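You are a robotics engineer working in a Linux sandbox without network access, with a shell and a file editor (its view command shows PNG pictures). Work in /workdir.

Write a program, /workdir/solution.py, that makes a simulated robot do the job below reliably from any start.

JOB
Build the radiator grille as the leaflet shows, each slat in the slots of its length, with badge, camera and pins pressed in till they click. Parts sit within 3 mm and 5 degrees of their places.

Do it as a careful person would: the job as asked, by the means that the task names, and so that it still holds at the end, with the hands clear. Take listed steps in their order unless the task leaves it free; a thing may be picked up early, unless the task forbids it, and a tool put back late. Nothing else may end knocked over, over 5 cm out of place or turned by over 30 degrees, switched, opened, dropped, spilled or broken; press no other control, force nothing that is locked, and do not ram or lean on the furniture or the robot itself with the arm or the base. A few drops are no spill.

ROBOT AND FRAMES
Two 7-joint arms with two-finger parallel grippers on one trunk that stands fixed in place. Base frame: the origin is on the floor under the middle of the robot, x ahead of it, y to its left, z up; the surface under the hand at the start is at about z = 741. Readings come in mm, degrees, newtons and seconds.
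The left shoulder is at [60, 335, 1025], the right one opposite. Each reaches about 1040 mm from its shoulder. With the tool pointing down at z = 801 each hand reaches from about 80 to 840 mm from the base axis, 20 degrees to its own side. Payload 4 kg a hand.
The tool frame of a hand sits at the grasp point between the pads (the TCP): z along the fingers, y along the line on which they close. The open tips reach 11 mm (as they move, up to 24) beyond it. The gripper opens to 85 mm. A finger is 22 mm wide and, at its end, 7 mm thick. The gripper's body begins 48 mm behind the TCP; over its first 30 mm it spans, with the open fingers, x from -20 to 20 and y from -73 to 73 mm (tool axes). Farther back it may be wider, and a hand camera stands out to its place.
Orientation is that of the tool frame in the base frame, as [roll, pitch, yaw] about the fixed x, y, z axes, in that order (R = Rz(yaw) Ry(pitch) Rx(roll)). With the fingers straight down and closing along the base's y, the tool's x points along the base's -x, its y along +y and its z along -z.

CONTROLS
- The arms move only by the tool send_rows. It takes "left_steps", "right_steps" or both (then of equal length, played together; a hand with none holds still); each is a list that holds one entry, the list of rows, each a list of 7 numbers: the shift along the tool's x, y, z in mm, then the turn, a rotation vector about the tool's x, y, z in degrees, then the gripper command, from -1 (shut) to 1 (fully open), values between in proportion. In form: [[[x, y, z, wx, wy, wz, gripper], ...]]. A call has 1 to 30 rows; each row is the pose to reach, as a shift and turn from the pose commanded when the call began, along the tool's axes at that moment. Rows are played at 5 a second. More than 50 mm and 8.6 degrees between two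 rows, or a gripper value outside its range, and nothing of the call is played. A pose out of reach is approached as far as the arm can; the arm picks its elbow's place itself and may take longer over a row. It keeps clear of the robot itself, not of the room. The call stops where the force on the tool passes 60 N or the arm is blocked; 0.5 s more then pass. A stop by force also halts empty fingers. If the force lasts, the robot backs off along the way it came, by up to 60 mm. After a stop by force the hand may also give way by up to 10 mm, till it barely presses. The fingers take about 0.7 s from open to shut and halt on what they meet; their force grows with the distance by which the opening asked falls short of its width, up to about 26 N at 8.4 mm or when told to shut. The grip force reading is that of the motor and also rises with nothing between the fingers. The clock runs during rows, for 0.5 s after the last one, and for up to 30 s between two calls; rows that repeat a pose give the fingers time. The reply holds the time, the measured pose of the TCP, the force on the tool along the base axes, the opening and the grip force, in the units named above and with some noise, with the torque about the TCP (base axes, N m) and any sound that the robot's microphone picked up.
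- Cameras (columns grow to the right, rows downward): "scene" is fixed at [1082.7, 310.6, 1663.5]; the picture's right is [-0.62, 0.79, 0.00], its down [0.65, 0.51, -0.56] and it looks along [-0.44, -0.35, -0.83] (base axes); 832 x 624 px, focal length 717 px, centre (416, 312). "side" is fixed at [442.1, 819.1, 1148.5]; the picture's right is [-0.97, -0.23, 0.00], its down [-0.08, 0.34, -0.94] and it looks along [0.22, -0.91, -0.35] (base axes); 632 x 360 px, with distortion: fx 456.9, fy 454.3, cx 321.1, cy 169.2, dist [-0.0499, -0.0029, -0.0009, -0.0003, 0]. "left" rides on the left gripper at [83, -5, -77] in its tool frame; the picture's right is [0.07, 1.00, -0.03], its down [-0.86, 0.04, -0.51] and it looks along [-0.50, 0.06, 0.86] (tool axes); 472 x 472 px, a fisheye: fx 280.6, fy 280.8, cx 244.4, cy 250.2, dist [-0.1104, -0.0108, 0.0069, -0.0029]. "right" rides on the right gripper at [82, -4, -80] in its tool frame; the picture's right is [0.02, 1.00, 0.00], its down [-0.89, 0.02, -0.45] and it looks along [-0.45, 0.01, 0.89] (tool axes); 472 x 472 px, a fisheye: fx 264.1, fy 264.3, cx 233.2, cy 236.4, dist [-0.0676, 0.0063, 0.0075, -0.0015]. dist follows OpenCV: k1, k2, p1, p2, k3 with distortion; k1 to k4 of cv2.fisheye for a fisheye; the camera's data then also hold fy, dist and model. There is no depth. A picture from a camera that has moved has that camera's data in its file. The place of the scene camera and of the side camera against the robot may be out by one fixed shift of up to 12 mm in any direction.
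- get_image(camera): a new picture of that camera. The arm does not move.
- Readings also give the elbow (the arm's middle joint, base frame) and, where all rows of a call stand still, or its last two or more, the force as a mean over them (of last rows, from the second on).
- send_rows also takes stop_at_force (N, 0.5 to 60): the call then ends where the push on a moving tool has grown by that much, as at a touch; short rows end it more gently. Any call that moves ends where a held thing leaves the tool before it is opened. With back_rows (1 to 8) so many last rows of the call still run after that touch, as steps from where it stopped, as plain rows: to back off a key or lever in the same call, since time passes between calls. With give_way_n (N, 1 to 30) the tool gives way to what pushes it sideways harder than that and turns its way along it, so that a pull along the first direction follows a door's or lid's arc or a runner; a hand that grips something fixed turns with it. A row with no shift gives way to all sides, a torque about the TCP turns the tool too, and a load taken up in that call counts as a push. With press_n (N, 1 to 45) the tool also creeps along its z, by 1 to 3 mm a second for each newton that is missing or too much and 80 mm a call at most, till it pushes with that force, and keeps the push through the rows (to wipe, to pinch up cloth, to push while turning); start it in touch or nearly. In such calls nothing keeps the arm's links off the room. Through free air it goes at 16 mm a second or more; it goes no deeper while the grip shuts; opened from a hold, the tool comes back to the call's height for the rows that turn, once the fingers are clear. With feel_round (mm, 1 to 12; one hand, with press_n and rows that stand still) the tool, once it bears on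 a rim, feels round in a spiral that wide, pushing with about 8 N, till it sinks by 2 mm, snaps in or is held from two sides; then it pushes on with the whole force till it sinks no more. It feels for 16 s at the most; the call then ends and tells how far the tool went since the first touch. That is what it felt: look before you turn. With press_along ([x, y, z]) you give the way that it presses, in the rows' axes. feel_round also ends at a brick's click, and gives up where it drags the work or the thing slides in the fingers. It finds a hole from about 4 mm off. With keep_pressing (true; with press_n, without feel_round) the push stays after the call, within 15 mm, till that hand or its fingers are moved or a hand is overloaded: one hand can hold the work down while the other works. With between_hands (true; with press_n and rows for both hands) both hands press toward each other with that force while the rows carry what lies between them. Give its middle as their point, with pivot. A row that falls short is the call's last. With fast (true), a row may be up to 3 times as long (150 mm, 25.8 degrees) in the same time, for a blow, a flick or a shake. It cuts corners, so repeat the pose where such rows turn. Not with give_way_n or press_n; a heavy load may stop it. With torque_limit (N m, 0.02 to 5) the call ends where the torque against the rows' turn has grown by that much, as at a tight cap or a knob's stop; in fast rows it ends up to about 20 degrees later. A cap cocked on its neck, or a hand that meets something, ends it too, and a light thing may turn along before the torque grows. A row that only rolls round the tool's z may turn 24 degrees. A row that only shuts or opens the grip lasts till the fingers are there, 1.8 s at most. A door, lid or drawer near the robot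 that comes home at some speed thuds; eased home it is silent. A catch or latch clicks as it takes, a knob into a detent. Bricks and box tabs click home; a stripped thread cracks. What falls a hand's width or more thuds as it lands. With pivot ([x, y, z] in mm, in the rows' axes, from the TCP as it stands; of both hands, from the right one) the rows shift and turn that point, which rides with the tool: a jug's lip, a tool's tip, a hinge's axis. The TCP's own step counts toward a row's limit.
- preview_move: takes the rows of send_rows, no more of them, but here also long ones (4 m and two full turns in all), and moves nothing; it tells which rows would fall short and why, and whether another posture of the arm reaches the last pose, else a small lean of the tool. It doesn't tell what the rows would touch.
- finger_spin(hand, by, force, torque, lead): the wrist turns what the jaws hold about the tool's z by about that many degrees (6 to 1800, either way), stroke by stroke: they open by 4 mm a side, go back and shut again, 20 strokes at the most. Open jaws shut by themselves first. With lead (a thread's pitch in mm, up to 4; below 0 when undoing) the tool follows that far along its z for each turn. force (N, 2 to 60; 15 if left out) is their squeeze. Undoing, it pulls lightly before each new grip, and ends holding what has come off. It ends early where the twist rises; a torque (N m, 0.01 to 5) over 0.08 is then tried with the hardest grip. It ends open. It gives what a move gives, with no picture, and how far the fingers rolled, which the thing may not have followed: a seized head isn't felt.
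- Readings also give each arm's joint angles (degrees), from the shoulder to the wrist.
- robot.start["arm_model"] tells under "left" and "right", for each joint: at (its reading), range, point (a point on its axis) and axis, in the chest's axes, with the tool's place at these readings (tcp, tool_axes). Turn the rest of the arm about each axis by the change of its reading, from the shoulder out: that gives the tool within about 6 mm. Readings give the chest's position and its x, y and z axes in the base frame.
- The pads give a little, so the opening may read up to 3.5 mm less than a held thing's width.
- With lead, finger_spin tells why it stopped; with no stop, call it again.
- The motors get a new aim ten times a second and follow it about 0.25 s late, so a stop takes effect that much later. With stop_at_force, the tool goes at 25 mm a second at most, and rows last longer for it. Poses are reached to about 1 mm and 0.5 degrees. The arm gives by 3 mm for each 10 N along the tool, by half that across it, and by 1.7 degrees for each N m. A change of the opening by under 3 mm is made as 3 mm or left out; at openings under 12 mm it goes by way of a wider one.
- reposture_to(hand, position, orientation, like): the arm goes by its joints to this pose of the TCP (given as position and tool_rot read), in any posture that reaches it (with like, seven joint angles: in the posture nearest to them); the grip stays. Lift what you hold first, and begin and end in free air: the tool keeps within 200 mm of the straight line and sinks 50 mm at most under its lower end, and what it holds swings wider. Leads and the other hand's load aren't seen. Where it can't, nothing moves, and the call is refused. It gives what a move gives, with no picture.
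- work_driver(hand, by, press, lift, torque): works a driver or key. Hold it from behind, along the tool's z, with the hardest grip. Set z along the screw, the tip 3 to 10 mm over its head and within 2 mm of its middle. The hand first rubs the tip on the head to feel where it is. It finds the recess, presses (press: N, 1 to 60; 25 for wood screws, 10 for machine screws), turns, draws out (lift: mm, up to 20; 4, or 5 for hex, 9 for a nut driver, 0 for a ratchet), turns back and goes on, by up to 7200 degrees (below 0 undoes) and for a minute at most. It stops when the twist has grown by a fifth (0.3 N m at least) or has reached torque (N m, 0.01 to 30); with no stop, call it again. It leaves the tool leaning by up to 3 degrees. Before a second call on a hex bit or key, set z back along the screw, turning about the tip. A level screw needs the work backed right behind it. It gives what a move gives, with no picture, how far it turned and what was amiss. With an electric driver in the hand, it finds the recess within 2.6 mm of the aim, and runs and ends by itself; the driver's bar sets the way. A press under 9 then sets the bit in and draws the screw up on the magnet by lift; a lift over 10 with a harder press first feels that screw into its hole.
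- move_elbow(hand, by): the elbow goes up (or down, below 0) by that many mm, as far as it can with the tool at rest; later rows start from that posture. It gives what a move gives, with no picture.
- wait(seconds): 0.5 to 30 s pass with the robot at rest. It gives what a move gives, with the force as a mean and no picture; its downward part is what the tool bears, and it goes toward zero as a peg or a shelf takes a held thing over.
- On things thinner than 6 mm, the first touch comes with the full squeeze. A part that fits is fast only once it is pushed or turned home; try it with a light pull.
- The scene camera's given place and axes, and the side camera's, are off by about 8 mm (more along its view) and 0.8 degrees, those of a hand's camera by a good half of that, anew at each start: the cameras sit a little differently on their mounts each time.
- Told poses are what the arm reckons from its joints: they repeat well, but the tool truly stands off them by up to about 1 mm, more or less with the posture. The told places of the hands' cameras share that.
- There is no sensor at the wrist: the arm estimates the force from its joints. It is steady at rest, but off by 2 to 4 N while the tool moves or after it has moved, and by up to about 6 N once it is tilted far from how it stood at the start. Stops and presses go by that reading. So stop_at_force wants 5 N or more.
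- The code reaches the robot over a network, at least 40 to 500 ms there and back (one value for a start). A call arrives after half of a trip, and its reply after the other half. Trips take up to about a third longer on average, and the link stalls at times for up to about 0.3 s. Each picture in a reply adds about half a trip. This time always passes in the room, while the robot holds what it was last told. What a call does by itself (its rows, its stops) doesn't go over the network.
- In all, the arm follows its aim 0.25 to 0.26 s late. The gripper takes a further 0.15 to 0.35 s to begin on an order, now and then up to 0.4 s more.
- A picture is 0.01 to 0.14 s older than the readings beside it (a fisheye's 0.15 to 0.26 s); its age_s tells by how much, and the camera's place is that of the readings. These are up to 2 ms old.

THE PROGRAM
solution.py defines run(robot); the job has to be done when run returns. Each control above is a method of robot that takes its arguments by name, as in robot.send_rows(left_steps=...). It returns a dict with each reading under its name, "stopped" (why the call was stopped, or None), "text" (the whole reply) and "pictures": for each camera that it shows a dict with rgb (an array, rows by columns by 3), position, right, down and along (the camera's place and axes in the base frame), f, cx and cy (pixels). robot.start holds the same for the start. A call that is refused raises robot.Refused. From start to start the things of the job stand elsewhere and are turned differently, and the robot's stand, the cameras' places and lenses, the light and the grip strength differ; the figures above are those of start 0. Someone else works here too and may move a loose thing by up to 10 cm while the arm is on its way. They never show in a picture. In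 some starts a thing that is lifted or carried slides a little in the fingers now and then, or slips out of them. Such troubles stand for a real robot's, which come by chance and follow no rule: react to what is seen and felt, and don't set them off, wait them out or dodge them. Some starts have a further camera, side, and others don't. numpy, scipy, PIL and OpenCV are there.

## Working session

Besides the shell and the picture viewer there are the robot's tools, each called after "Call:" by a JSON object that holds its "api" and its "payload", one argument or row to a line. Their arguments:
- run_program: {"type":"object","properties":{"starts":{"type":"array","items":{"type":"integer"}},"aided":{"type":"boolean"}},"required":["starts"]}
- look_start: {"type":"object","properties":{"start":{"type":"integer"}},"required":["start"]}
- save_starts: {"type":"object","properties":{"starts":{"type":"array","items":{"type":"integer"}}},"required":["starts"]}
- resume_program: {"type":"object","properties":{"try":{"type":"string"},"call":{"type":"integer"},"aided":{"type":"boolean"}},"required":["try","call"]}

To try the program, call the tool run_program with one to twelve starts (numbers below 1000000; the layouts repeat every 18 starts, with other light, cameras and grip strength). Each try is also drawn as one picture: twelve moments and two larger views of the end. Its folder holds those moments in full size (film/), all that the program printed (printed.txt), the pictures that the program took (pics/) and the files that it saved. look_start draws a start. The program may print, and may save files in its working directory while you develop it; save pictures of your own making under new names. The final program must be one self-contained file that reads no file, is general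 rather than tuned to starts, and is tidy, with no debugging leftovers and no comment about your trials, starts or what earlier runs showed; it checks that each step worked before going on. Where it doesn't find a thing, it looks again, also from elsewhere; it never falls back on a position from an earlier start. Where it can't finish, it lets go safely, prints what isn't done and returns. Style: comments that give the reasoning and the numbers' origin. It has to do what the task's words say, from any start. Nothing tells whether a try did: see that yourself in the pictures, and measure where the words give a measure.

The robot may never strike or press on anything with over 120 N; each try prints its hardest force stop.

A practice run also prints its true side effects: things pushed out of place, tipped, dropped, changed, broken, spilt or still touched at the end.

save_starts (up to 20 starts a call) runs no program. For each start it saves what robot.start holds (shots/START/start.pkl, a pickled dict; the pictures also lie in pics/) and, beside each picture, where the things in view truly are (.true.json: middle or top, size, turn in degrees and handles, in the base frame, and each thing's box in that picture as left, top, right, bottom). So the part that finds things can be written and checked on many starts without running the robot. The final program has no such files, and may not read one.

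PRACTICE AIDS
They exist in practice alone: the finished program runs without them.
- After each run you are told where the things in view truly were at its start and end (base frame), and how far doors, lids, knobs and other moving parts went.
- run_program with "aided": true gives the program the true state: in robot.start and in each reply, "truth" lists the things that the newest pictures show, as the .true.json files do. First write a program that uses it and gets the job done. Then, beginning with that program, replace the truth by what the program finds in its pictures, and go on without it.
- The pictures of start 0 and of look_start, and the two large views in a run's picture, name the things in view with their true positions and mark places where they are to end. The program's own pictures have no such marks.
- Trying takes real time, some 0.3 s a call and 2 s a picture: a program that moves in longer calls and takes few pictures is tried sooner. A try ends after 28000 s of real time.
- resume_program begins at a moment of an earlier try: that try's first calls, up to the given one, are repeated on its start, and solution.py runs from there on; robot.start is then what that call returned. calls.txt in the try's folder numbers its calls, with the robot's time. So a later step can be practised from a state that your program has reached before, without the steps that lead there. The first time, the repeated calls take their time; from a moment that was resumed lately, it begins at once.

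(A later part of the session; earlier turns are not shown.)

```bash
cd /workdir && ls && wc -l src/*.py && cat src/10_core.py src/20_hand.py
```

```text
dev
pics
runs
shots
solution.py
src
start0
v
   92 src/10_core.py
  222 src/20_hand.py
  182 src/30_view.py
  165 src/40_shapes.py
  114 src/45_parts.py
  221 src/50_chart.py
  246 src/60_scene.py
  448 src/70_job.py
 1690 total
import collections
import functools
import itertools
import math

import cv2
import numpy as np
from scipy.optimize import least_squares
from scipy.spatial.transform import Rotation

UP = np.array([0.0, 0.0, 1.0])


class Failed(Exception):
    """A step that didn't work out; the text says which."""


class Dropped(Failed):
    """A part has left the fingers on its way."""


# ----------------------------------------------------------------------------------------------
# Frames
# ----------------------------------------------------------------------------------------------

class Frame:
    """A rigid pose: origin p and axes R (columns) in its parent's frame."""

    def __init__(self, p, R=np.eye(3)):
        self.p, self.R = np.array(p, float), np.array(R, float)

    def __call__(self, points):
        return np.asarray(points, float) @ self.R.T + self.p

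    def __mul__(self, other):
        return Frame(self(other.p), self.R @ other.R)

    def inverse(self):
        return Frame(-self.p @ self.R, self.R.T)

    def local(self, points):
        return (np.asarray(points, float) - self.p) @ self.R

    def moved(self, shift):
        return Frame(self.p + shift, self.R)

    def at_height(self, z):
        return Frame([self.p[0], self.p[1], z], self.R)

    @property
    def yaw(self):
        return math.degrees(math.atan2(self.R[1, 0], self.R[0, 0]))


def turn(yaw, lean=0.0, roll=0.0):
    return Rotation.from_euler("ZYX", [yaw, -lean, roll], degrees=True).as_matrix()


# At yaw 0 and lean 0 the fingers point down, close along y, and the camera is on the far side.
# That is half a turn from the start, where the last joint is close to its end. Leaning swings
# the fingertips away from the robot, which adds reach and lifts the camera clear of the leaflet.
FINGERS_DOWN = np.diag([1.0, -1.0, -1.0])


def tool_axes(yaw, lean, roll=0.0):
    return turn(yaw, lean, roll) @ FINGERS_DOWN


def tool_angles(R):
    return Rotation.from_matrix(R @ FINGERS_DOWN).as_euler("ZYX", degrees=True) * [1, -1, 1]


def wrap(angle, period=360.0):
    return (angle + period / 2) % period - period / 2


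def norm(v):
    return np.linalg.norm(v, axis=-1)


def unit(v):
    return v / (norm(v)[..., None] + 1e-12)


def crosses_box(eye, points, low, high):
    """Whether the sight lines from eye to the points pass through an axis-parallel box."""
    step = np.where(np.abs(points - eye) < 1e-9, 1e-9, points - eye)
    a, b = (np.asarray(low) - eye) / step, (np.asarray(high) - eye) / step
    enter, leave = np.minimum(a, b).max(-1), np.maximum(a, b).min(-1)
    return (enter < leave) & (enter < 1) & (leave > 0)


# ----------------------------------------------------------------------------------------------
# Hands
# ----------------------------------------------------------------------------------------------

OPEN = 85.0          # widest opening
PAD_HALF = 11.0      # half a finger's width
TIP = 24.0           # the shut fingertips beyond the TCP
FINGER = 13.0        # a finger's thickness just behind its thin tip
WRIST = 310.0        # from the TCP back to the wrist joint (arm_model)
REACH = (275, 716)   # shoulder to wrist with the elbow bent between 140 and 25 degrees
EYE = (82, 0, -80)   # the hand camera in the tool's frame
TOUCH = 10.0         # a push that stands clear of the force estimate's 2 to 4 N of error
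GIVE = 0.9           # mm that the outstretched arm yields upward for each newton
CRUISE = 880.0       # at this height the fingers pass 50 mm or more over the work
BACK_LINE = 720.0    # on the robot's side of this x the hand is clear of the leaflet and the can
ROW_MM, ROW_DEGREES, ROWS = 45.0, 8.0, 30   # within the limits of send_rows


def tip_length(gap):
    """The fingertips draw back by 13 mm as they open, most of it near the end."""
    return TIP - 13 * (gap / OPEN) ** 3


def blend(a, b, share):
    """A pose between two others. Blending the angles keeps the wrist from its stop at yaw 180."""
    start, end = tool_angles(a.R), tool_angles(b.R)
    return Frame(a.p + (b.p - a.p) * share, tool_axes(*(start + (end - start) * share)))


def shares(distance, angle, step, ease):
    """The parts of a way that are done after each row; easing out keeps the arm from swinging."""
    count = max(1, math.ceil(distance / step), math.ceil(angle / ROW_DEGREES))
    ending = [count - 0.4, count - 0.1] if ease and distance / count > 12 else []
    return np.array([*range(1, count), *ending, count]) / count


class Hand:
    """One arm with its gripper and camera."""

    def __init__(self, robot, name):
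        self.robot, self.name = robot, name
        self.side = 1 if name == "left" else -1
        self.opening, self.holds = OPEN, False
        self.read(robot.start)
        self.aim = self.pose                   # the commanded pose, from which rows are reckoned
        self.shoulder = np.add(robot.start["chest position"],
                               robot.start["arm_model"][name]["point"][1])
        self.mounts = []                       # the camera's told place on the hand, per picture
        self.correction = Frame([0, 0, 0])     # its true place against the told one
        self.base = None                       # the grille's base, as this arm reckons it
        self.clicks = 0

    def read(self, reply):
        name = self.name
        axes = Rotation.from_euler("xyz", reply[name + "_tool_rot"], degrees=True).as_matrix()
        self.pose = Frame(reply[name + "_position"], axes)
        self.gap = reply[name + "_finger_gap"]
        self.force = np.array(reply.get(name + "_mean force", reply[name + "_force"]), float)
        self.joints = reply[name + "_joint angles"]

    def slack(self, pose):
        """By how many mm the wrist is inside its comfortable range at this pose."""
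        span = norm(pose([0, 0, -WRIST]) - self.shoulder)
        return min(span - REACH[0], REACH[1] - span)

    def reaches(self, pose):
        """Whether it can come down to this pose from above."""
        return abs(tool_angles(pose.R)[0]) < 140 and min(self.slack(pose), self.slack(pose.moved(50 * UP))) > 0

    def within_reach(self, pose):
        """The pose, shifted if need be; the elbow's stops lie 20 mm beyond the comfortable range."""
        arm = pose([0, 0, -WRIST]) - self.shoulder
        return pose.moved(unit(arm) * (np.clip(norm(arm), REACH[0] - 15, REACH[1] + 15) - norm(arm)))

    def inward(self):
        """The level direction to the shoulder. Loaded from below, the arm creeps the other way."""
        return unit((self.shoulder - self.pose.p) * [1, 1, 0])

    def rows(self, poses):
        grip = float(np.clip(2 * self.opening / OPEN - 1, -1, 1))
        steps = [self.aim.inverse() * pose for pose in poses]
        return [[*step.p.tolist(), *Rotation.from_matrix(step.R).as_rotvec(degrees=True).tolist(),
                 grip] for step in steps]

    def path(self, goals, step):
        poses = []
        for last, goal in zip([self.aim, *goals], goals):
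            angle = norm(tool_angles(goal.R) - tool_angles(last.R))
            poses += [self.within_reach(blend(last, goal, share))
                      for share in shares(norm(goal.p - last.p), angle, step, goal is goals[-1])]
        return poses

    def move(self, *goals, opening=None, step=ROW_MM):
        """Goes through free air by way of these poses, and comes to rest."""
        if opening is not None:
            self.opening = opening
        trouble = play({self: self.path(goals, step) + [self.within_reach(goals[-1])] * 2})
        if trouble:
            raise Failed(f"the {self.name} hand didn't get there ({trouble})")

    def feel(self, goal, force=TOUCH, step=2.0):
        """Goes slowly toward the goal; tells whether a touch stopped it."""
        return bool(play({self: self.path([goal], step)}, stop_at_force=force))

    def travel(self, goal, opening=None, step=ROW_MM):
        """Goes up, across and down; far places are entered and left straight along x."""
        start, height = self.aim, max(goal.p[2], CRUISE)
        way = [start.at_height(height)] if start.p[2] < CRUISE - 20 else []
        if abs(goal.p[1] - start.p[1]) > 60:
            way += [Frame([BACK_LINE, end.p[1], height], end.R)
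                    for end in (start, goal) if end.p[0] > BACK_LINE]
        self.move(*way, goal.at_height(height), goal, opening=opening, step=step)

    def press(self, force, slant, **options):
        """Pushes down for 4 s, with a slant that offsets the arm's creeping."""
        way = unit(slant * self.inward() - UP)
        trouble = play({self: [self.aim] * 20}, press_n=force,
                       press_along=(way @ self.aim.R).tolist(), **options)
        self.aim = self.pose if trouble else self.pose.moved(GIVE * force * way)

    def rise(self, by):
        """Leaves a touch slowly, straight up, and learns the commanded pose anew."""
        self.move(self.pose.moved(by * UP), step=10)
        self.aim = self.pose

    def grip(self, opening):
        grip_with([self], opening)

    def release(self):
        """Opens by 2 mm a side, for which there is room between the slats, and draws off."""
        self.grip(min(self.gap + 4.5, OPEN))
        self.rise(35)

    def face_forward(self):
        """Makes the half turn from the start pose, away from the last joint's nearer stop."""
        model = self.robot.start["arm_model"][self.name]
        sense = np.sign(np.dot(model["axis"][6], model["tool_axes"][2]))
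        by = min((self.pose.yaw + k for k in (-360, 0, 360)),
                 key=lambda angle: abs(self.joints[6] + sense * angle))
        rows = [[0, 0, 0, 0, 0, by * min(k / 12, 1), 1] for k in range(1, 15)]
        self.read(self.robot.send_rows(**{self.name + "_steps": [rows]}))
        self.aim = self.pose

    def park(self):
        """Rises, waits at its own side, and brings a strayed elbow back up."""
        home = Frame([440, 500 * self.side, 960], tool_axes(0, 15))
        if norm(self.pose.p - home.p) > 10:
            self.travel(home)
        if abs(self.joints[2]) > 35:
            try:
                self.read(self.robot.reposture_to(
                    hand=self.name, position=home.p.tolist(), orientation=[180, -15, 0],
                    like=[-25, 15, 0, 110, 0, 40, 20]))
                self.aim = self.pose
            except self.robot.Refused:
                pass                           # the posture it has will do as well

    def look(self):
        picture = self.robot.get_image(camera=self.name)["pictures"][self.name]
        view = View(picture, self)
        self.mounts.append(self.pose.inverse() * view.told)
        # The camera's place is told without noise, so with the mean mount it gives the finer pose.
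        mount = Frame(np.mean([m.p for m in self.mounts], 0),
                      Rotation.from_matrix([m.R for m in self.mounts]).mean().as_matrix())
        self.pose = view.tool = view.told * mount.inverse()
        return view

    def look_from(self, spot, yaw, lean):
        self.travel(eye_pose(spot, yaw, lean), OPEN)
        return self.look()

    def look_at(self, spot, yaw=0.0, lean=15.0):
        """A close picture from as straight above as the fingers and the arm's reach allow.

        From there an error in height doesn't show sideways, and an error of the camera's aim is
        the same for a part and its seat.
        """
        for lean in np.arange(lean, max(lean, 45) + 1, 5):
            eye = spot + turn(yaw, max(0, lean - 25)) @ UP * 180
            if self.slack(eye_pose(eye, yaw, lean)) > -15:
                return self.look_from(eye, yaw, lean)
        raise Failed(f"the {self.name} hand can't get over {np.round(spot)}")


def play(paths, **options):
    """Plays equally long lists of poses, one per hand; returns why it ended early, if it did."""
    robot, count = next((hand.robot, len(poses)) for hand, poses in paths.items())
    for first in range(0, count, ROWS):
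        last = min(first + ROWS, count)
        steps = {hand.name + "_steps": [hand.rows(poses[first:last])] for hand, poses in paths.items()}
        reply = robot.send_rows(**steps, **options)
        trouble = reply["stopped"] or next((key for key in reply if "out of reach" in key), None)
        holders = [hand for hand in paths if hand.holds]
        for hand, poses in paths.items():
            hand.read(reply)
            hand.clicks += "snap" in reply.get("heard", "")
            # The tool lands about 0.3 mm from its aim by chance; only more tells of a new aim.
            astray = trouble or norm(hand.pose.p - poses[last - 1].p) > 4
            hand.aim = blend(poses[last - 1], hand.pose, 1.0 if astray else 0.25)
            if hand.gap < 2 or (trouble and "left the tool" in trouble and f"{hand.name} hand" in trouble):
                hand.holds = False
        if not all(hand.holds for hand in holders):
            raise Dropped("it slipped out of the fingers")
        if trouble:
            return trouble
    return None


def grip_with(hands, opening):
    for hand in hands:
        hand.opening, hand.holds = opening, False
    play({hand: [hand.aim] * 3 for hand in hands})
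    for hand in hands:
        hand.holds = opening == 0 and hand.gap > 2


def eye_pose(spot, yaw, lean):
    """The tool's pose that puts its camera at this spot."""
    axes = tool_axes(yaw, lean)
    return Frame(np.asarray(spot, float) - axes @ EYE, axes)
```

```bash
cd /workdir && cat src/70_job.py
```

```text
# ----------------------------------------------------------------------------------------------
# The job
# ----------------------------------------------------------------------------------------------

LEANS = (15, 20, 25, 30, 35, 40, 45)
CARRY = 20.0         # mm a row with a part in the hand: if it slips, it isn't thrown far
ROUNDS = 30          # tries at one seat, the steps of a recovery included
SCANS = 8            # searches of the whole table for one part


def pinch(width, lowest, ahead=0.0, lean=15.0, yaw=0.0):
    """The tool's pose, in a level frame, that has the fingers' lowest corner at this height."""
    axes = tool_axes(0, lean)
    tips = np.array([ahead, 0, lowest + PAD_HALF * abs(axes[2, 0])])
    return Frame([0, 0, 0], turn(yaw)) * Frame(tips - axes[:, 2] * tip_length(width), axes)


class Job:
    def __init__(self, robot):
        self.robot = robot
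        self.hands = [Hand(robot, "left"), Hand(robot, "right")]
        self.seats = leaflet_steps()
        self.scene = Scene(self.hands, self.seats)
        self.disturbed = False     # fingers have been among the seated slats

    def begin(self):
        for hand in self.hands:
            hand.face_forward()
            hand.park()
        for _ in range(3):
            try:
                return self.scene.survey()
            except Failed as trouble:
                print(f"Looking again: {trouble}.")
        raise Failed("the work isn't found")

    def build(self):
        tries = collections.Counter()
        while seat := next((seat for seat in self.seats if not seat.filled), None):
            tries[seat] += 1
            if tries[seat] > ROUNDS or self.scene.scans > SCANS:
                raise Failed(f"the {seat.kind} couldn't be fitted")
            try:
                self.attempt(seat)
            except (Failed, self.robot.Refused) as trouble:
                print(f"{seat.kind}: {trouble}; trying again.")
                self.clear_hands()
            if seat.filled:
                self.scene.mishap, self.scene.scans = None, 0
                note(checkpoint(self))

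    def attempt(self, seat):
        """Fills the seat, or takes the next step toward having its part stand ready."""
        scene = self.scene
        thing = scene.surround if seat.kind == "surround" else scene.choose(seat)
        if seat.kind == "surround" and self.disturbed:
            self.audit()
        elif not thing:
            scene.scan()
        elif seat.kind == "surround":
            self.fit_surround(seat)
        elif thing.awkward or thing.rest != UPRIGHT or thing.kind != seat.kind:
            self.make_ready(thing)
        else:
            self.fit_part(seat, thing)

    def use(self, hand):
        """Gets the other hand out of this one's way."""
        other = next(other for other in self.hands if other is not hand)
        other.park()
        return other

    def clear_hands(self):
        """Sets down what a hand still holds, and parks both."""
        for hand in self.hands:
            try:
                if hand.holds:
                    self.use(hand)
                    self.put_aside(hand, hand.aim.R)
            except (Failed, self.robot.Refused) as trouble:
                print(f"While clearing the {hand.name} hand: {trouble}.")
        for hand in self.hands:
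            try:
                if hand.opening == 0:
                    hand.release()
                hand.park()
            except (Failed, self.robot.Refused) as trouble:
                print(f"While parking the {hand.name} hand: {trouble}.")

    # -- one part into its seat ----------------------------------------------------------------

    def grip_on(self, kind, lean, yaw=0.0):
        return pinch(*np.multiply(GRIPS[kind], self.scene.scale), lean, yaw)

    def plan(self, seat, thing):
        """The hand, and its lean and yaw on the part, that reach both the part and its seat."""
        yaws = (0, 20, -20) if thing.kind == "pin" else (0,)
        ways = [(hand, lean, yaw) for hand in self.hands for lean in LEANS for yaw in yaws
                if all(hand.reaches(pose * self.grip_on(thing.kind, lean, yaw))
                       for pose in (thing.place, self.scene.pose_of(hand, seat)))]
        if not ways:
            thing.awkward = True
            raise Failed("no hand reaches both the part and its seat")
        return min(ways, key=lambda way: way[1] + abs(way[2]) / 5
                   + 6 * (way[0].side * thing.place.p[1] < 0))

    def fit_part(self, seat, thing):
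        scene, kind = self.scene, seat.kind
        if not thing.sure:
            thing.place = Frame(thing.place.p, turn(wrap(thing.place.yaw, 180)))
        hand, lean, yaw = self.plan(seat, thing)
        self.use(hand)
        before, target = scene.sight(hand, seat, hand.base.yaw + yaw, lean)
        seen = scene.inspect(hand, thing, thing.place.yaw + yaw, lean)
        change = thing.place.inverse() * seen.place
        if (seen.kind, seen.rest, seen.awkward) != (kind, UPRIGHT, False):
            raise Failed("from close by the part looks different")
        if norm(change.p) > 12 or abs(change.yaw) > 12:
            raise Failed("the part has been moved")
        grip = self.grip_on(kind, lean, yaw)
        self.take(hand, seen, seen.place * grip, GRIPS[kind][0] * scene.scale)
        try:
            self.deliver(hand, seat, grip.inverse(), target)
            scene.mishap = None
        except Dropped as trouble:
            print(f"{kind}: {trouble}.")
            scene.mishap = hand.pose.p
            hand.release()
        arrived = norm((hand.pose.p - (target * grip).p)[:2]) < 10
        if kind in ROUND and arrived and self.press_home(hand, kind, target):
            seat.filled = True
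            return
        hand.travel(before.tool, OPEN)
        after = hand.look()
        if kind not in ROUND and arrived and self.is_seated(after, seat):
            seat.filled = True
            return
        if scene.mishap is None:
            scene.mishap = target.p
        stray = scene.stray(before, after)
        note("LOST", kind, tr(scene.mishap, kind))
        if not stray:
            return scene.scan()
        self.disturbed = True
        self.fetch_out(stray)

    def take(self, hand, thing, pose, width):
        """Shuts the fingers on a part that stands free, and checks that they hold it."""
        hand.move(pose.moved(35 * UP), opening=width + 9)
        hand.feel(pose, step=4)
        if hand.pose.p[2] > pose.p[2] + 3:
            hand.rise(40)
            thing.awkward = True
            raise Failed("the fingers met something on the way down")
        self.scene.forget(thing)
        hand.grip(0)
        note("grip", hand.gap, width, hand.pose.p - pose.p)
        if abs(hand.gap - width) > 3:
            hand.grip(width + 9)
            hand.rise(40)
            self.scene.things.append(thing)
            raise Failed("the fingers didn't shut on the part")

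    def deliver(self, hand, seat, held, target):
        """Carries the part round the base to its gate, and from there into its seat."""
        scene, kind = self.scene, seat.kind
        # Its foot passes 4 mm over the seated slats, or over the seated pins once there are any.
        height = scene.table + (49 if kind in ROUND else 42) * scene.scale
        start = (hand.aim * held).at_height(height)
        gate = Frame(hand.base(seat.gate * scene.scale), target.R).at_height(height)
        way = [start, *(Frame(spot, target.R).at_height(height)
                        for spot in scene.way_round(start.p, gate.p)), gate]
        hand.move(start * held.inverse(), step=10)
        hand.move(*(pose * held.inverse() for pose in way[1:]), step=CARRY)
        held = self.check_hold(hand, kind, held)
        over, goal = (pose * held.inverse() for pose in (target.at_height(height), target))
        hand.move(over, step=CARRY)
        for _ in range(3):
            if self.insert(hand, kind, goal):
                return hand.release()
            hand.rise(over.p[2] - hand.pose.p[2])
        raise Failed("it doesn't go into its seat")

    def check_hold(self, hand, kind, held):
        """The part's pose in the hand, by a picture. Between flat pads it slides along x and z."""
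        view = hand.look()
        guess = hand.pose * held
        still, slid = (Fit([view], SHAPES[kind], guess, self.scene.scale, doubt, reaches)
                       for doubt, reaches in (((0.3, 0.5, 0.2, 0, 0, 0.3), (1.5, 1)),
                                              ((3, 0.5, 2, 0, 0, 0.3), (5, 3, 1.5, 1))))
        note("HOLD", guess.inverse() * still.pose, still.score, guess.inverse() * slid.pose, 0, slid.score, guess.p, tr(guess.p + 10 * UP))
        return hand.pose.inverse() * (slid if slid.score > still.score + 0.1 else still).pose

    def insert(self, hand, kind, goal):
        """Lowers the held part into its slot or hole; tells whether it went in."""
        depth = (stem(kind) if kind in ROUND else -SLOT_FLOOR) * self.scene.scale
        # The slots' and holes' chamfers lead a part in best the way that the arm creeps.
        aim = goal.moved(0.6 * hand.inward())
        hand.move(aim.moved((depth + 3) * UP), step=CARRY)
        hand.feel(aim.moved(-UP), step=1.5)
        note("INSERT", hand.pose.p - goal.p)
        # A tab that has missed rests 6 to 9 mm high; a stem that has found its hole sinks 5 mm.
        if hand.pose.p[2] - goal.p[2] > (depth - 2.5 if kind in ROUND else 3):
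            hand.press(17 if kind in ROUND else 10, 0.1, feel_round=3)
            note("FELT", hand.pose.p - goal.p)
        elif kind in ROUND:
            hand.press(17, 0.15)                # a pin's barb takes about 9 N to get through
            note("PUSHED", hand.pose.p - goal.p)
        return hand.pose.p[2] - goal.p[2] < 0.55 * depth

    def probe(self, hand, spot):
        """Comes down on a spot with the shut fingertips' edge; returns how far above it they stop."""
        poses = (Frame(spot, tool_axes(hand.base.yaw, lean)) * Frame([PAD_HALF - 1, 0, -TIP])
                 for lean in LEANS)
        pose = next((pose for pose in poses if hand.reaches(pose)), None)
        if not pose:
            raise Failed("a seat is out of reach")
        hand.move(pose.moved(35 * UP), opening=0)
        hand.move(pose.moved(18 * UP), step=10)
        hand.feel(pose.moved(-8 * UP))
        note("PROBE", "x", hand.pose.p[2] - pose.p[2])
        return hand.pose.p[2] - pose.p[2]

    def press_home(self, hand, kind, target):
        """Presses ever harder till the part has clicked and its top is down where it belongs."""
        crown, pressed = target([0, 0, tallness(kind) * self.scene.scale]), False
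        for _ in range(5):
            proud = self.probe(hand, crown)
            home = abs(proud) < 2 and (hand.clicked or pressed)
            if not home and -2 < proud < 16:
                # A slant of 0.3 leaves no side force, so the fingertips don't slide off the head.
                for force in (15, 25, 33, 40, 45):
                    hand.press(force, 0.3 if force > 15 else 0.2, keep_pressing=True)
                    note("PRESS", force, hand.pose([1 - PAD_HALF, 0, TIP]) - crown, hand.force)
                    if hand.clicked and (force >= 25 or not pressed):
                        break
                if pressed and not hand.clicked:
                    hand.rise(3)
                    hand.feel(hand.aim.moved(60 * unit(0.25 * hand.inward() - UP)), 52, 2.5)
                pressed = True
            hand.rise(35)
            if home or not -2 < proud < 16:
                return home
        return False

    def is_seated(self, view, seat):
        """Judges a slat or the bar by a picture or, if glare spoils that, by touching both ends."""
        if self.scene.shows_seated([view], seat):
            return True
        hand, scale = view.hand, self.scene.scale
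        end = SHAPES[seat.kind].edges[:, 0, 0].max() - 17
        for x in (end, -end):
            spot = np.multiply([x, 0, CRESTS[seat.kind]], scale)
            proud = self.probe(hand, self.scene.pose_of(hand, seat)(spot))
            hand.rise(35)
            if abs(proud) > 2:
                return False
        return True

    def audit(self):
        """After fishing a part out of the grille: are the others still in their seats?"""
        scene, self.disturbed = self.scene, False
        for seat in self.seats:
            if seat.filled and seat.kind in CRESTS:
                hand = self.nearest_hand(scene.base(seat.place))
                pose = scene.pose_of(hand, seat)
                if not self.is_seated(hand.look_at(pose.p + 5 * UP, pose.yaw), seat):
                    seat.filled, self.disturbed, scene.mishap = False, True, pose.p
                    return self.fetch_out(Thing(seat.kind, pose))

    # -- the surround, with both hands ---------------------------------------------------------

    def fit_surround(self, seat):
        scene, scale = self.scene, self.scene.scale
        lies, scene.surround = scene.surround, None
        width = GRIPS["surround"][0] * scale
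        ends = {hand: Frame([0, hand.side * 170.5 * scale, 0]) for hand in self.hands}
        grips = {hand: end * self.grip_on("surround", 15) for hand, end in ends.items()}
        poses = {}
        for hand in self.hands:
            hand.park()
        for hand, end in ends.items():
            view = hand.look_at(lies(0.85 * end.p + [15, 0, 0]), lies.yaw)
            fit = Fit([view], SURROUND, lies, scale, (3, 3, 0, 0, 0, 0.3))
            note("SUR", fit.pose, fit.score, tr(lies.p, "surround"))
            if fit.score < 0.4:
                raise Failed("it isn't where it was")
            poses[hand] = fit.pose
        for hand in self.hands:
            hand.move((poses[hand] * grips[hand]).moved(35 * UP), opening=width + 12)
        for hand in self.hands:
            hand.feel(poses[hand] * grips[hand], step=4)
        scene.mishap = lies.p
        try:
            grip_with(self.hands, 0)
            if any(abs(hand.gap - width) > 3 for hand in self.hands):
                raise Failed("the fingers didn't shut on both its ends")
            grips = {hand: poses[hand].inverse() * hand.aim for hand in self.hands}
            targets = {hand: scene.pose_of(hand, seat) for hand in self.hands}
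            height = max(scene.table + 44 * scale, lies.p[2] + 20)
            self.carry_both(grips, {hand: poses[hand].at_height(height) for hand in poses}, 10)
            self.carry_both(grips, {hand: targets[hand].at_height(height) for hand in poses}, 15)
            self.carry_both(grips, {hand: targets[hand].moved(-2 * UP) for hand in poses}, 2,
                            stop_at_force=12)
            note("LAID", [(hand.pose.p - (targets[hand] * grips[hand]).p).round(1).tolist() for hand in poses])
        except Failed:
            for hand in self.hands:
                if hand.holds:
                    hand.feel(hand.aim.at_height(scene.table + TIP))
            raise
        finally:
            grip_with(self.hands, width + 6)
            for hand in self.hands:
                hand.rise(40)
        views = [hand.look_at(targets[hand](0.7 * end.p), hand.base.yaw) for hand, end in ends.items()]
        seat.filled = all([scene.shows_seated([view], seat) for view in views])

    def carry_both(self, grips, goals, step, **options):
        """Moves what both hands hold to its goal, which each hand reckons in its own way."""
        flip = Frame([0, 0, 0], FINGERS_DOWN)
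        ways = {hand: (hand.aim * grips[hand].inverse() * flip, goals[hand] * flip) for hand in grips}
        distance = max(norm((goals[hand] * grips[hand]).p - hand.aim.p) for hand in grips)
        angle = max(norm(tool_angles(a.R) - tool_angles(b.R)) for a, b in ways.values())
        parts = [*shares(distance, angle, step, True), 1, 1]
        trouble = play({hand: [blend(*way, share) * flip * grips[hand] for share in parts]
                        for hand, way in ways.items()}, **options)
        if trouble and not options:
            raise Failed(f"the hands didn't get there ({trouble})")

    # -- parts that have fallen ----------------------------------------------------------------

    def nearest_hand(self, spot):
        hand = min(self.hands, key=lambda hand: norm(hand.shoulder - spot))
        self.use(hand)
        return hand

    def make_ready(self, thing):
        """Brings a part that doesn't stand free and upright one step nearer to that."""
        scene = self.scene
        hand, awkward = self.nearest_hand(thing.place.p), thing.awkward and thing.sure
        thing = scene.inspect(hand, thing)
        if thing.rest == UPRIGHT and not (thing.awkward or awkward):
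            return
        # The hand's yaw for righting it: a head has to point away, a slat's top to the other hand.
        heading = wrap(thing.place.yaw + 180 * (thing.rest[1] == -90 * hand.side))
        if thing.rest == ON_HEAD:
            heading = 0
        handy = abs(heading) < 30 and norm(thing.place.p - scene.free_spot(hand, thing)) < 45
        if thing.awkward or thing.rest == UPRIGHT or not handy:
            self.fetch_out(thing, -heading if thing.kind else 0)
        elif thing.kind in ROUND:
            self.stand_up(hand, thing, heading)
        else:
            self.hand_over(hand, thing, heading)

    def fetch_out(self, thing, by=0.0):
        """Takes a thing anyhow, as deep as the fingers get, and puts it aside turned by so much."""
        scene = self.scene
        hand = self.nearest_hand(thing.place.p)
        yaw, width = wrap(thing.place.yaw, 180), min(thing.width * scene.scale, 60)
        for ahead, aside, room in ((0, 0, 10), (0, 0, 26), (15, 5, 18), (-15, -5, 18)):
            place = Frame(thing.place.p, turn(yaw)).at_height(scene.table) * Frame([ahead, aside, 0])
            poses = [place * pinch(width, 1.5, 0, lean) for lean in (0, 8, *LEANS)]
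            pose = next((pose for pose in poses if hand.reaches(pose) and scene.has_room(pose)), None)
            if not pose:
                continue
            hand.travel(pose.moved(65 * scene.scale * UP), width + room)
            if hand.feel(pose, 8, step=3):
                hand.move(hand.pose.moved(1.5 * UP))
            hand.grip(0)
            note("FETCH", hand.pose.p - pose.p, hand.gap)
            if hand.holds:
                scene.forget(thing)
                by = np.clip(wrap(yaw + by), -135, 135) - yaw
                return self.put_aside(hand, turn(by) @ pose.R)
            hand.release()
        scene.forget(thing)
        raise Failed("the fingers get no hold of the fallen part")

    def put_aside(self, hand, axes):
        """Turns the tool to these axes and sets what it holds down on a free spot, by touch."""
        scene = self.scene
        spot = scene.free_spot(hand)
        down = Frame(spot - axes[:, 2] * tip_length(hand.gap), axes)
        try:
            if hand.pose.p[2] < CRUISE - 20 and hand.feel(hand.aim.at_height(CRUISE - 20), 12, 5):
                hand.release()
                raise Failed("what the fingers hold is stuck")
            hand.travel(down.moved(50 * UP), step=CARRY)
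            hand.feel(down, 8, step=3)
        finally:
            scene.mishap = hand.pose.p
        hand.grip(hand.gap + 14)
        hand.rise(45)
        scene.inspect(hand, Thing(None, Frame(spot)))

    def hand_over(self, giver, thing, heading):
        """Stands a lying slat or bar up. One hand can roll only 45 degrees near the table, so the
        two meet in a V: one holds it by foot and top, the other takes it by its sides."""
        scene, scale, kind = self.scene, self.scene.scale, thing.kind
        taker = self.use(giver)
        thickness, width = tallness(kind) * scale + 1, GRIPS[kind][0] * scale
        place = Frame(thing.place.p, turn(heading))
        lying = place * Frame([0, giver.side * thickness / 2, width / 2], turn(0, 0, 90 * giver.side))
        # The pads are 22 mm wide, so 14 mm to either side of the middle leaves 6 mm between them.
        pose = place * pinch(thickness, max(1.5, width - 20), 14, 0)
        grip = pinch(width, GRIPS[kind][1] * scale, -14)
        self.take(giver, thing, pose, thickness)
        scene.mishap = pose.p
        meeting = Frame([500, 150 * giver.side, scene.table + 110], turn(0, 0, 45 * giver.side))
        giver.travel(meeting * lying.inverse() * pose, step=CARRY)
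        scene.mishap = meeting.p
        goal = taker.base * giver.base.inverse() * meeting * grip
        taker.travel(goal * Frame([0, 0, -70]), width + 14)
        taker.move(goal * Frame([0, 0, -25]))
        taker.feel(goal, step=3)
        taker.grip(0)
        note("HANDOVER", taker.pose.p - goal.p, taker.gap, width)
        keeper, other = (taker, giver) if abs(taker.gap - width) < 3 else (giver, taker)
        other.grip(other.gap + 12)
        other.move(other.aim * Frame([0, 0, -70]), step=10)
        other.park()
        self.put_aside(keeper, grip.R if keeper is taker else FINGERS_DOWN)

    def stand_up(self, hand, thing, heading):
        """Swings a fallen round part onto its stem, or from its head onto its side.

        The hand takes the head from beyond it, leaning back as far as its camera clears the table.
        Swung forward it lies nearly flat, which the arm reaches only from the side.
        """
        tilt, ahead = (98, -8) if thing.rest == ON_HEAD else (-thing.rest[0], 3)
        width = GRIPS[thing.kind][0] * self.scene.scale
        pose = pinch(width, 1, ahead, -28, heading).moved(thing.place.at_height(self.scene.table).p)
        self.take(hand, thing, pose, width)
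        self.put_aside(hand, tool_axes(-70 * hand.side, tilt - 28))


def run(robot):
    job = Job(robot)
    try:
        job.begin()
        job.build()
    except (Failed, robot.Refused) as trouble:
        print(f"Stopping: {trouble}.")
    job.clear_hands()
    missing = [seat.kind for seat in job.seats if not seat.filled]
    print("Not fitted: " + ", ".join(missing) if missing else "The grille is built.")
    note(verdict(job))
```

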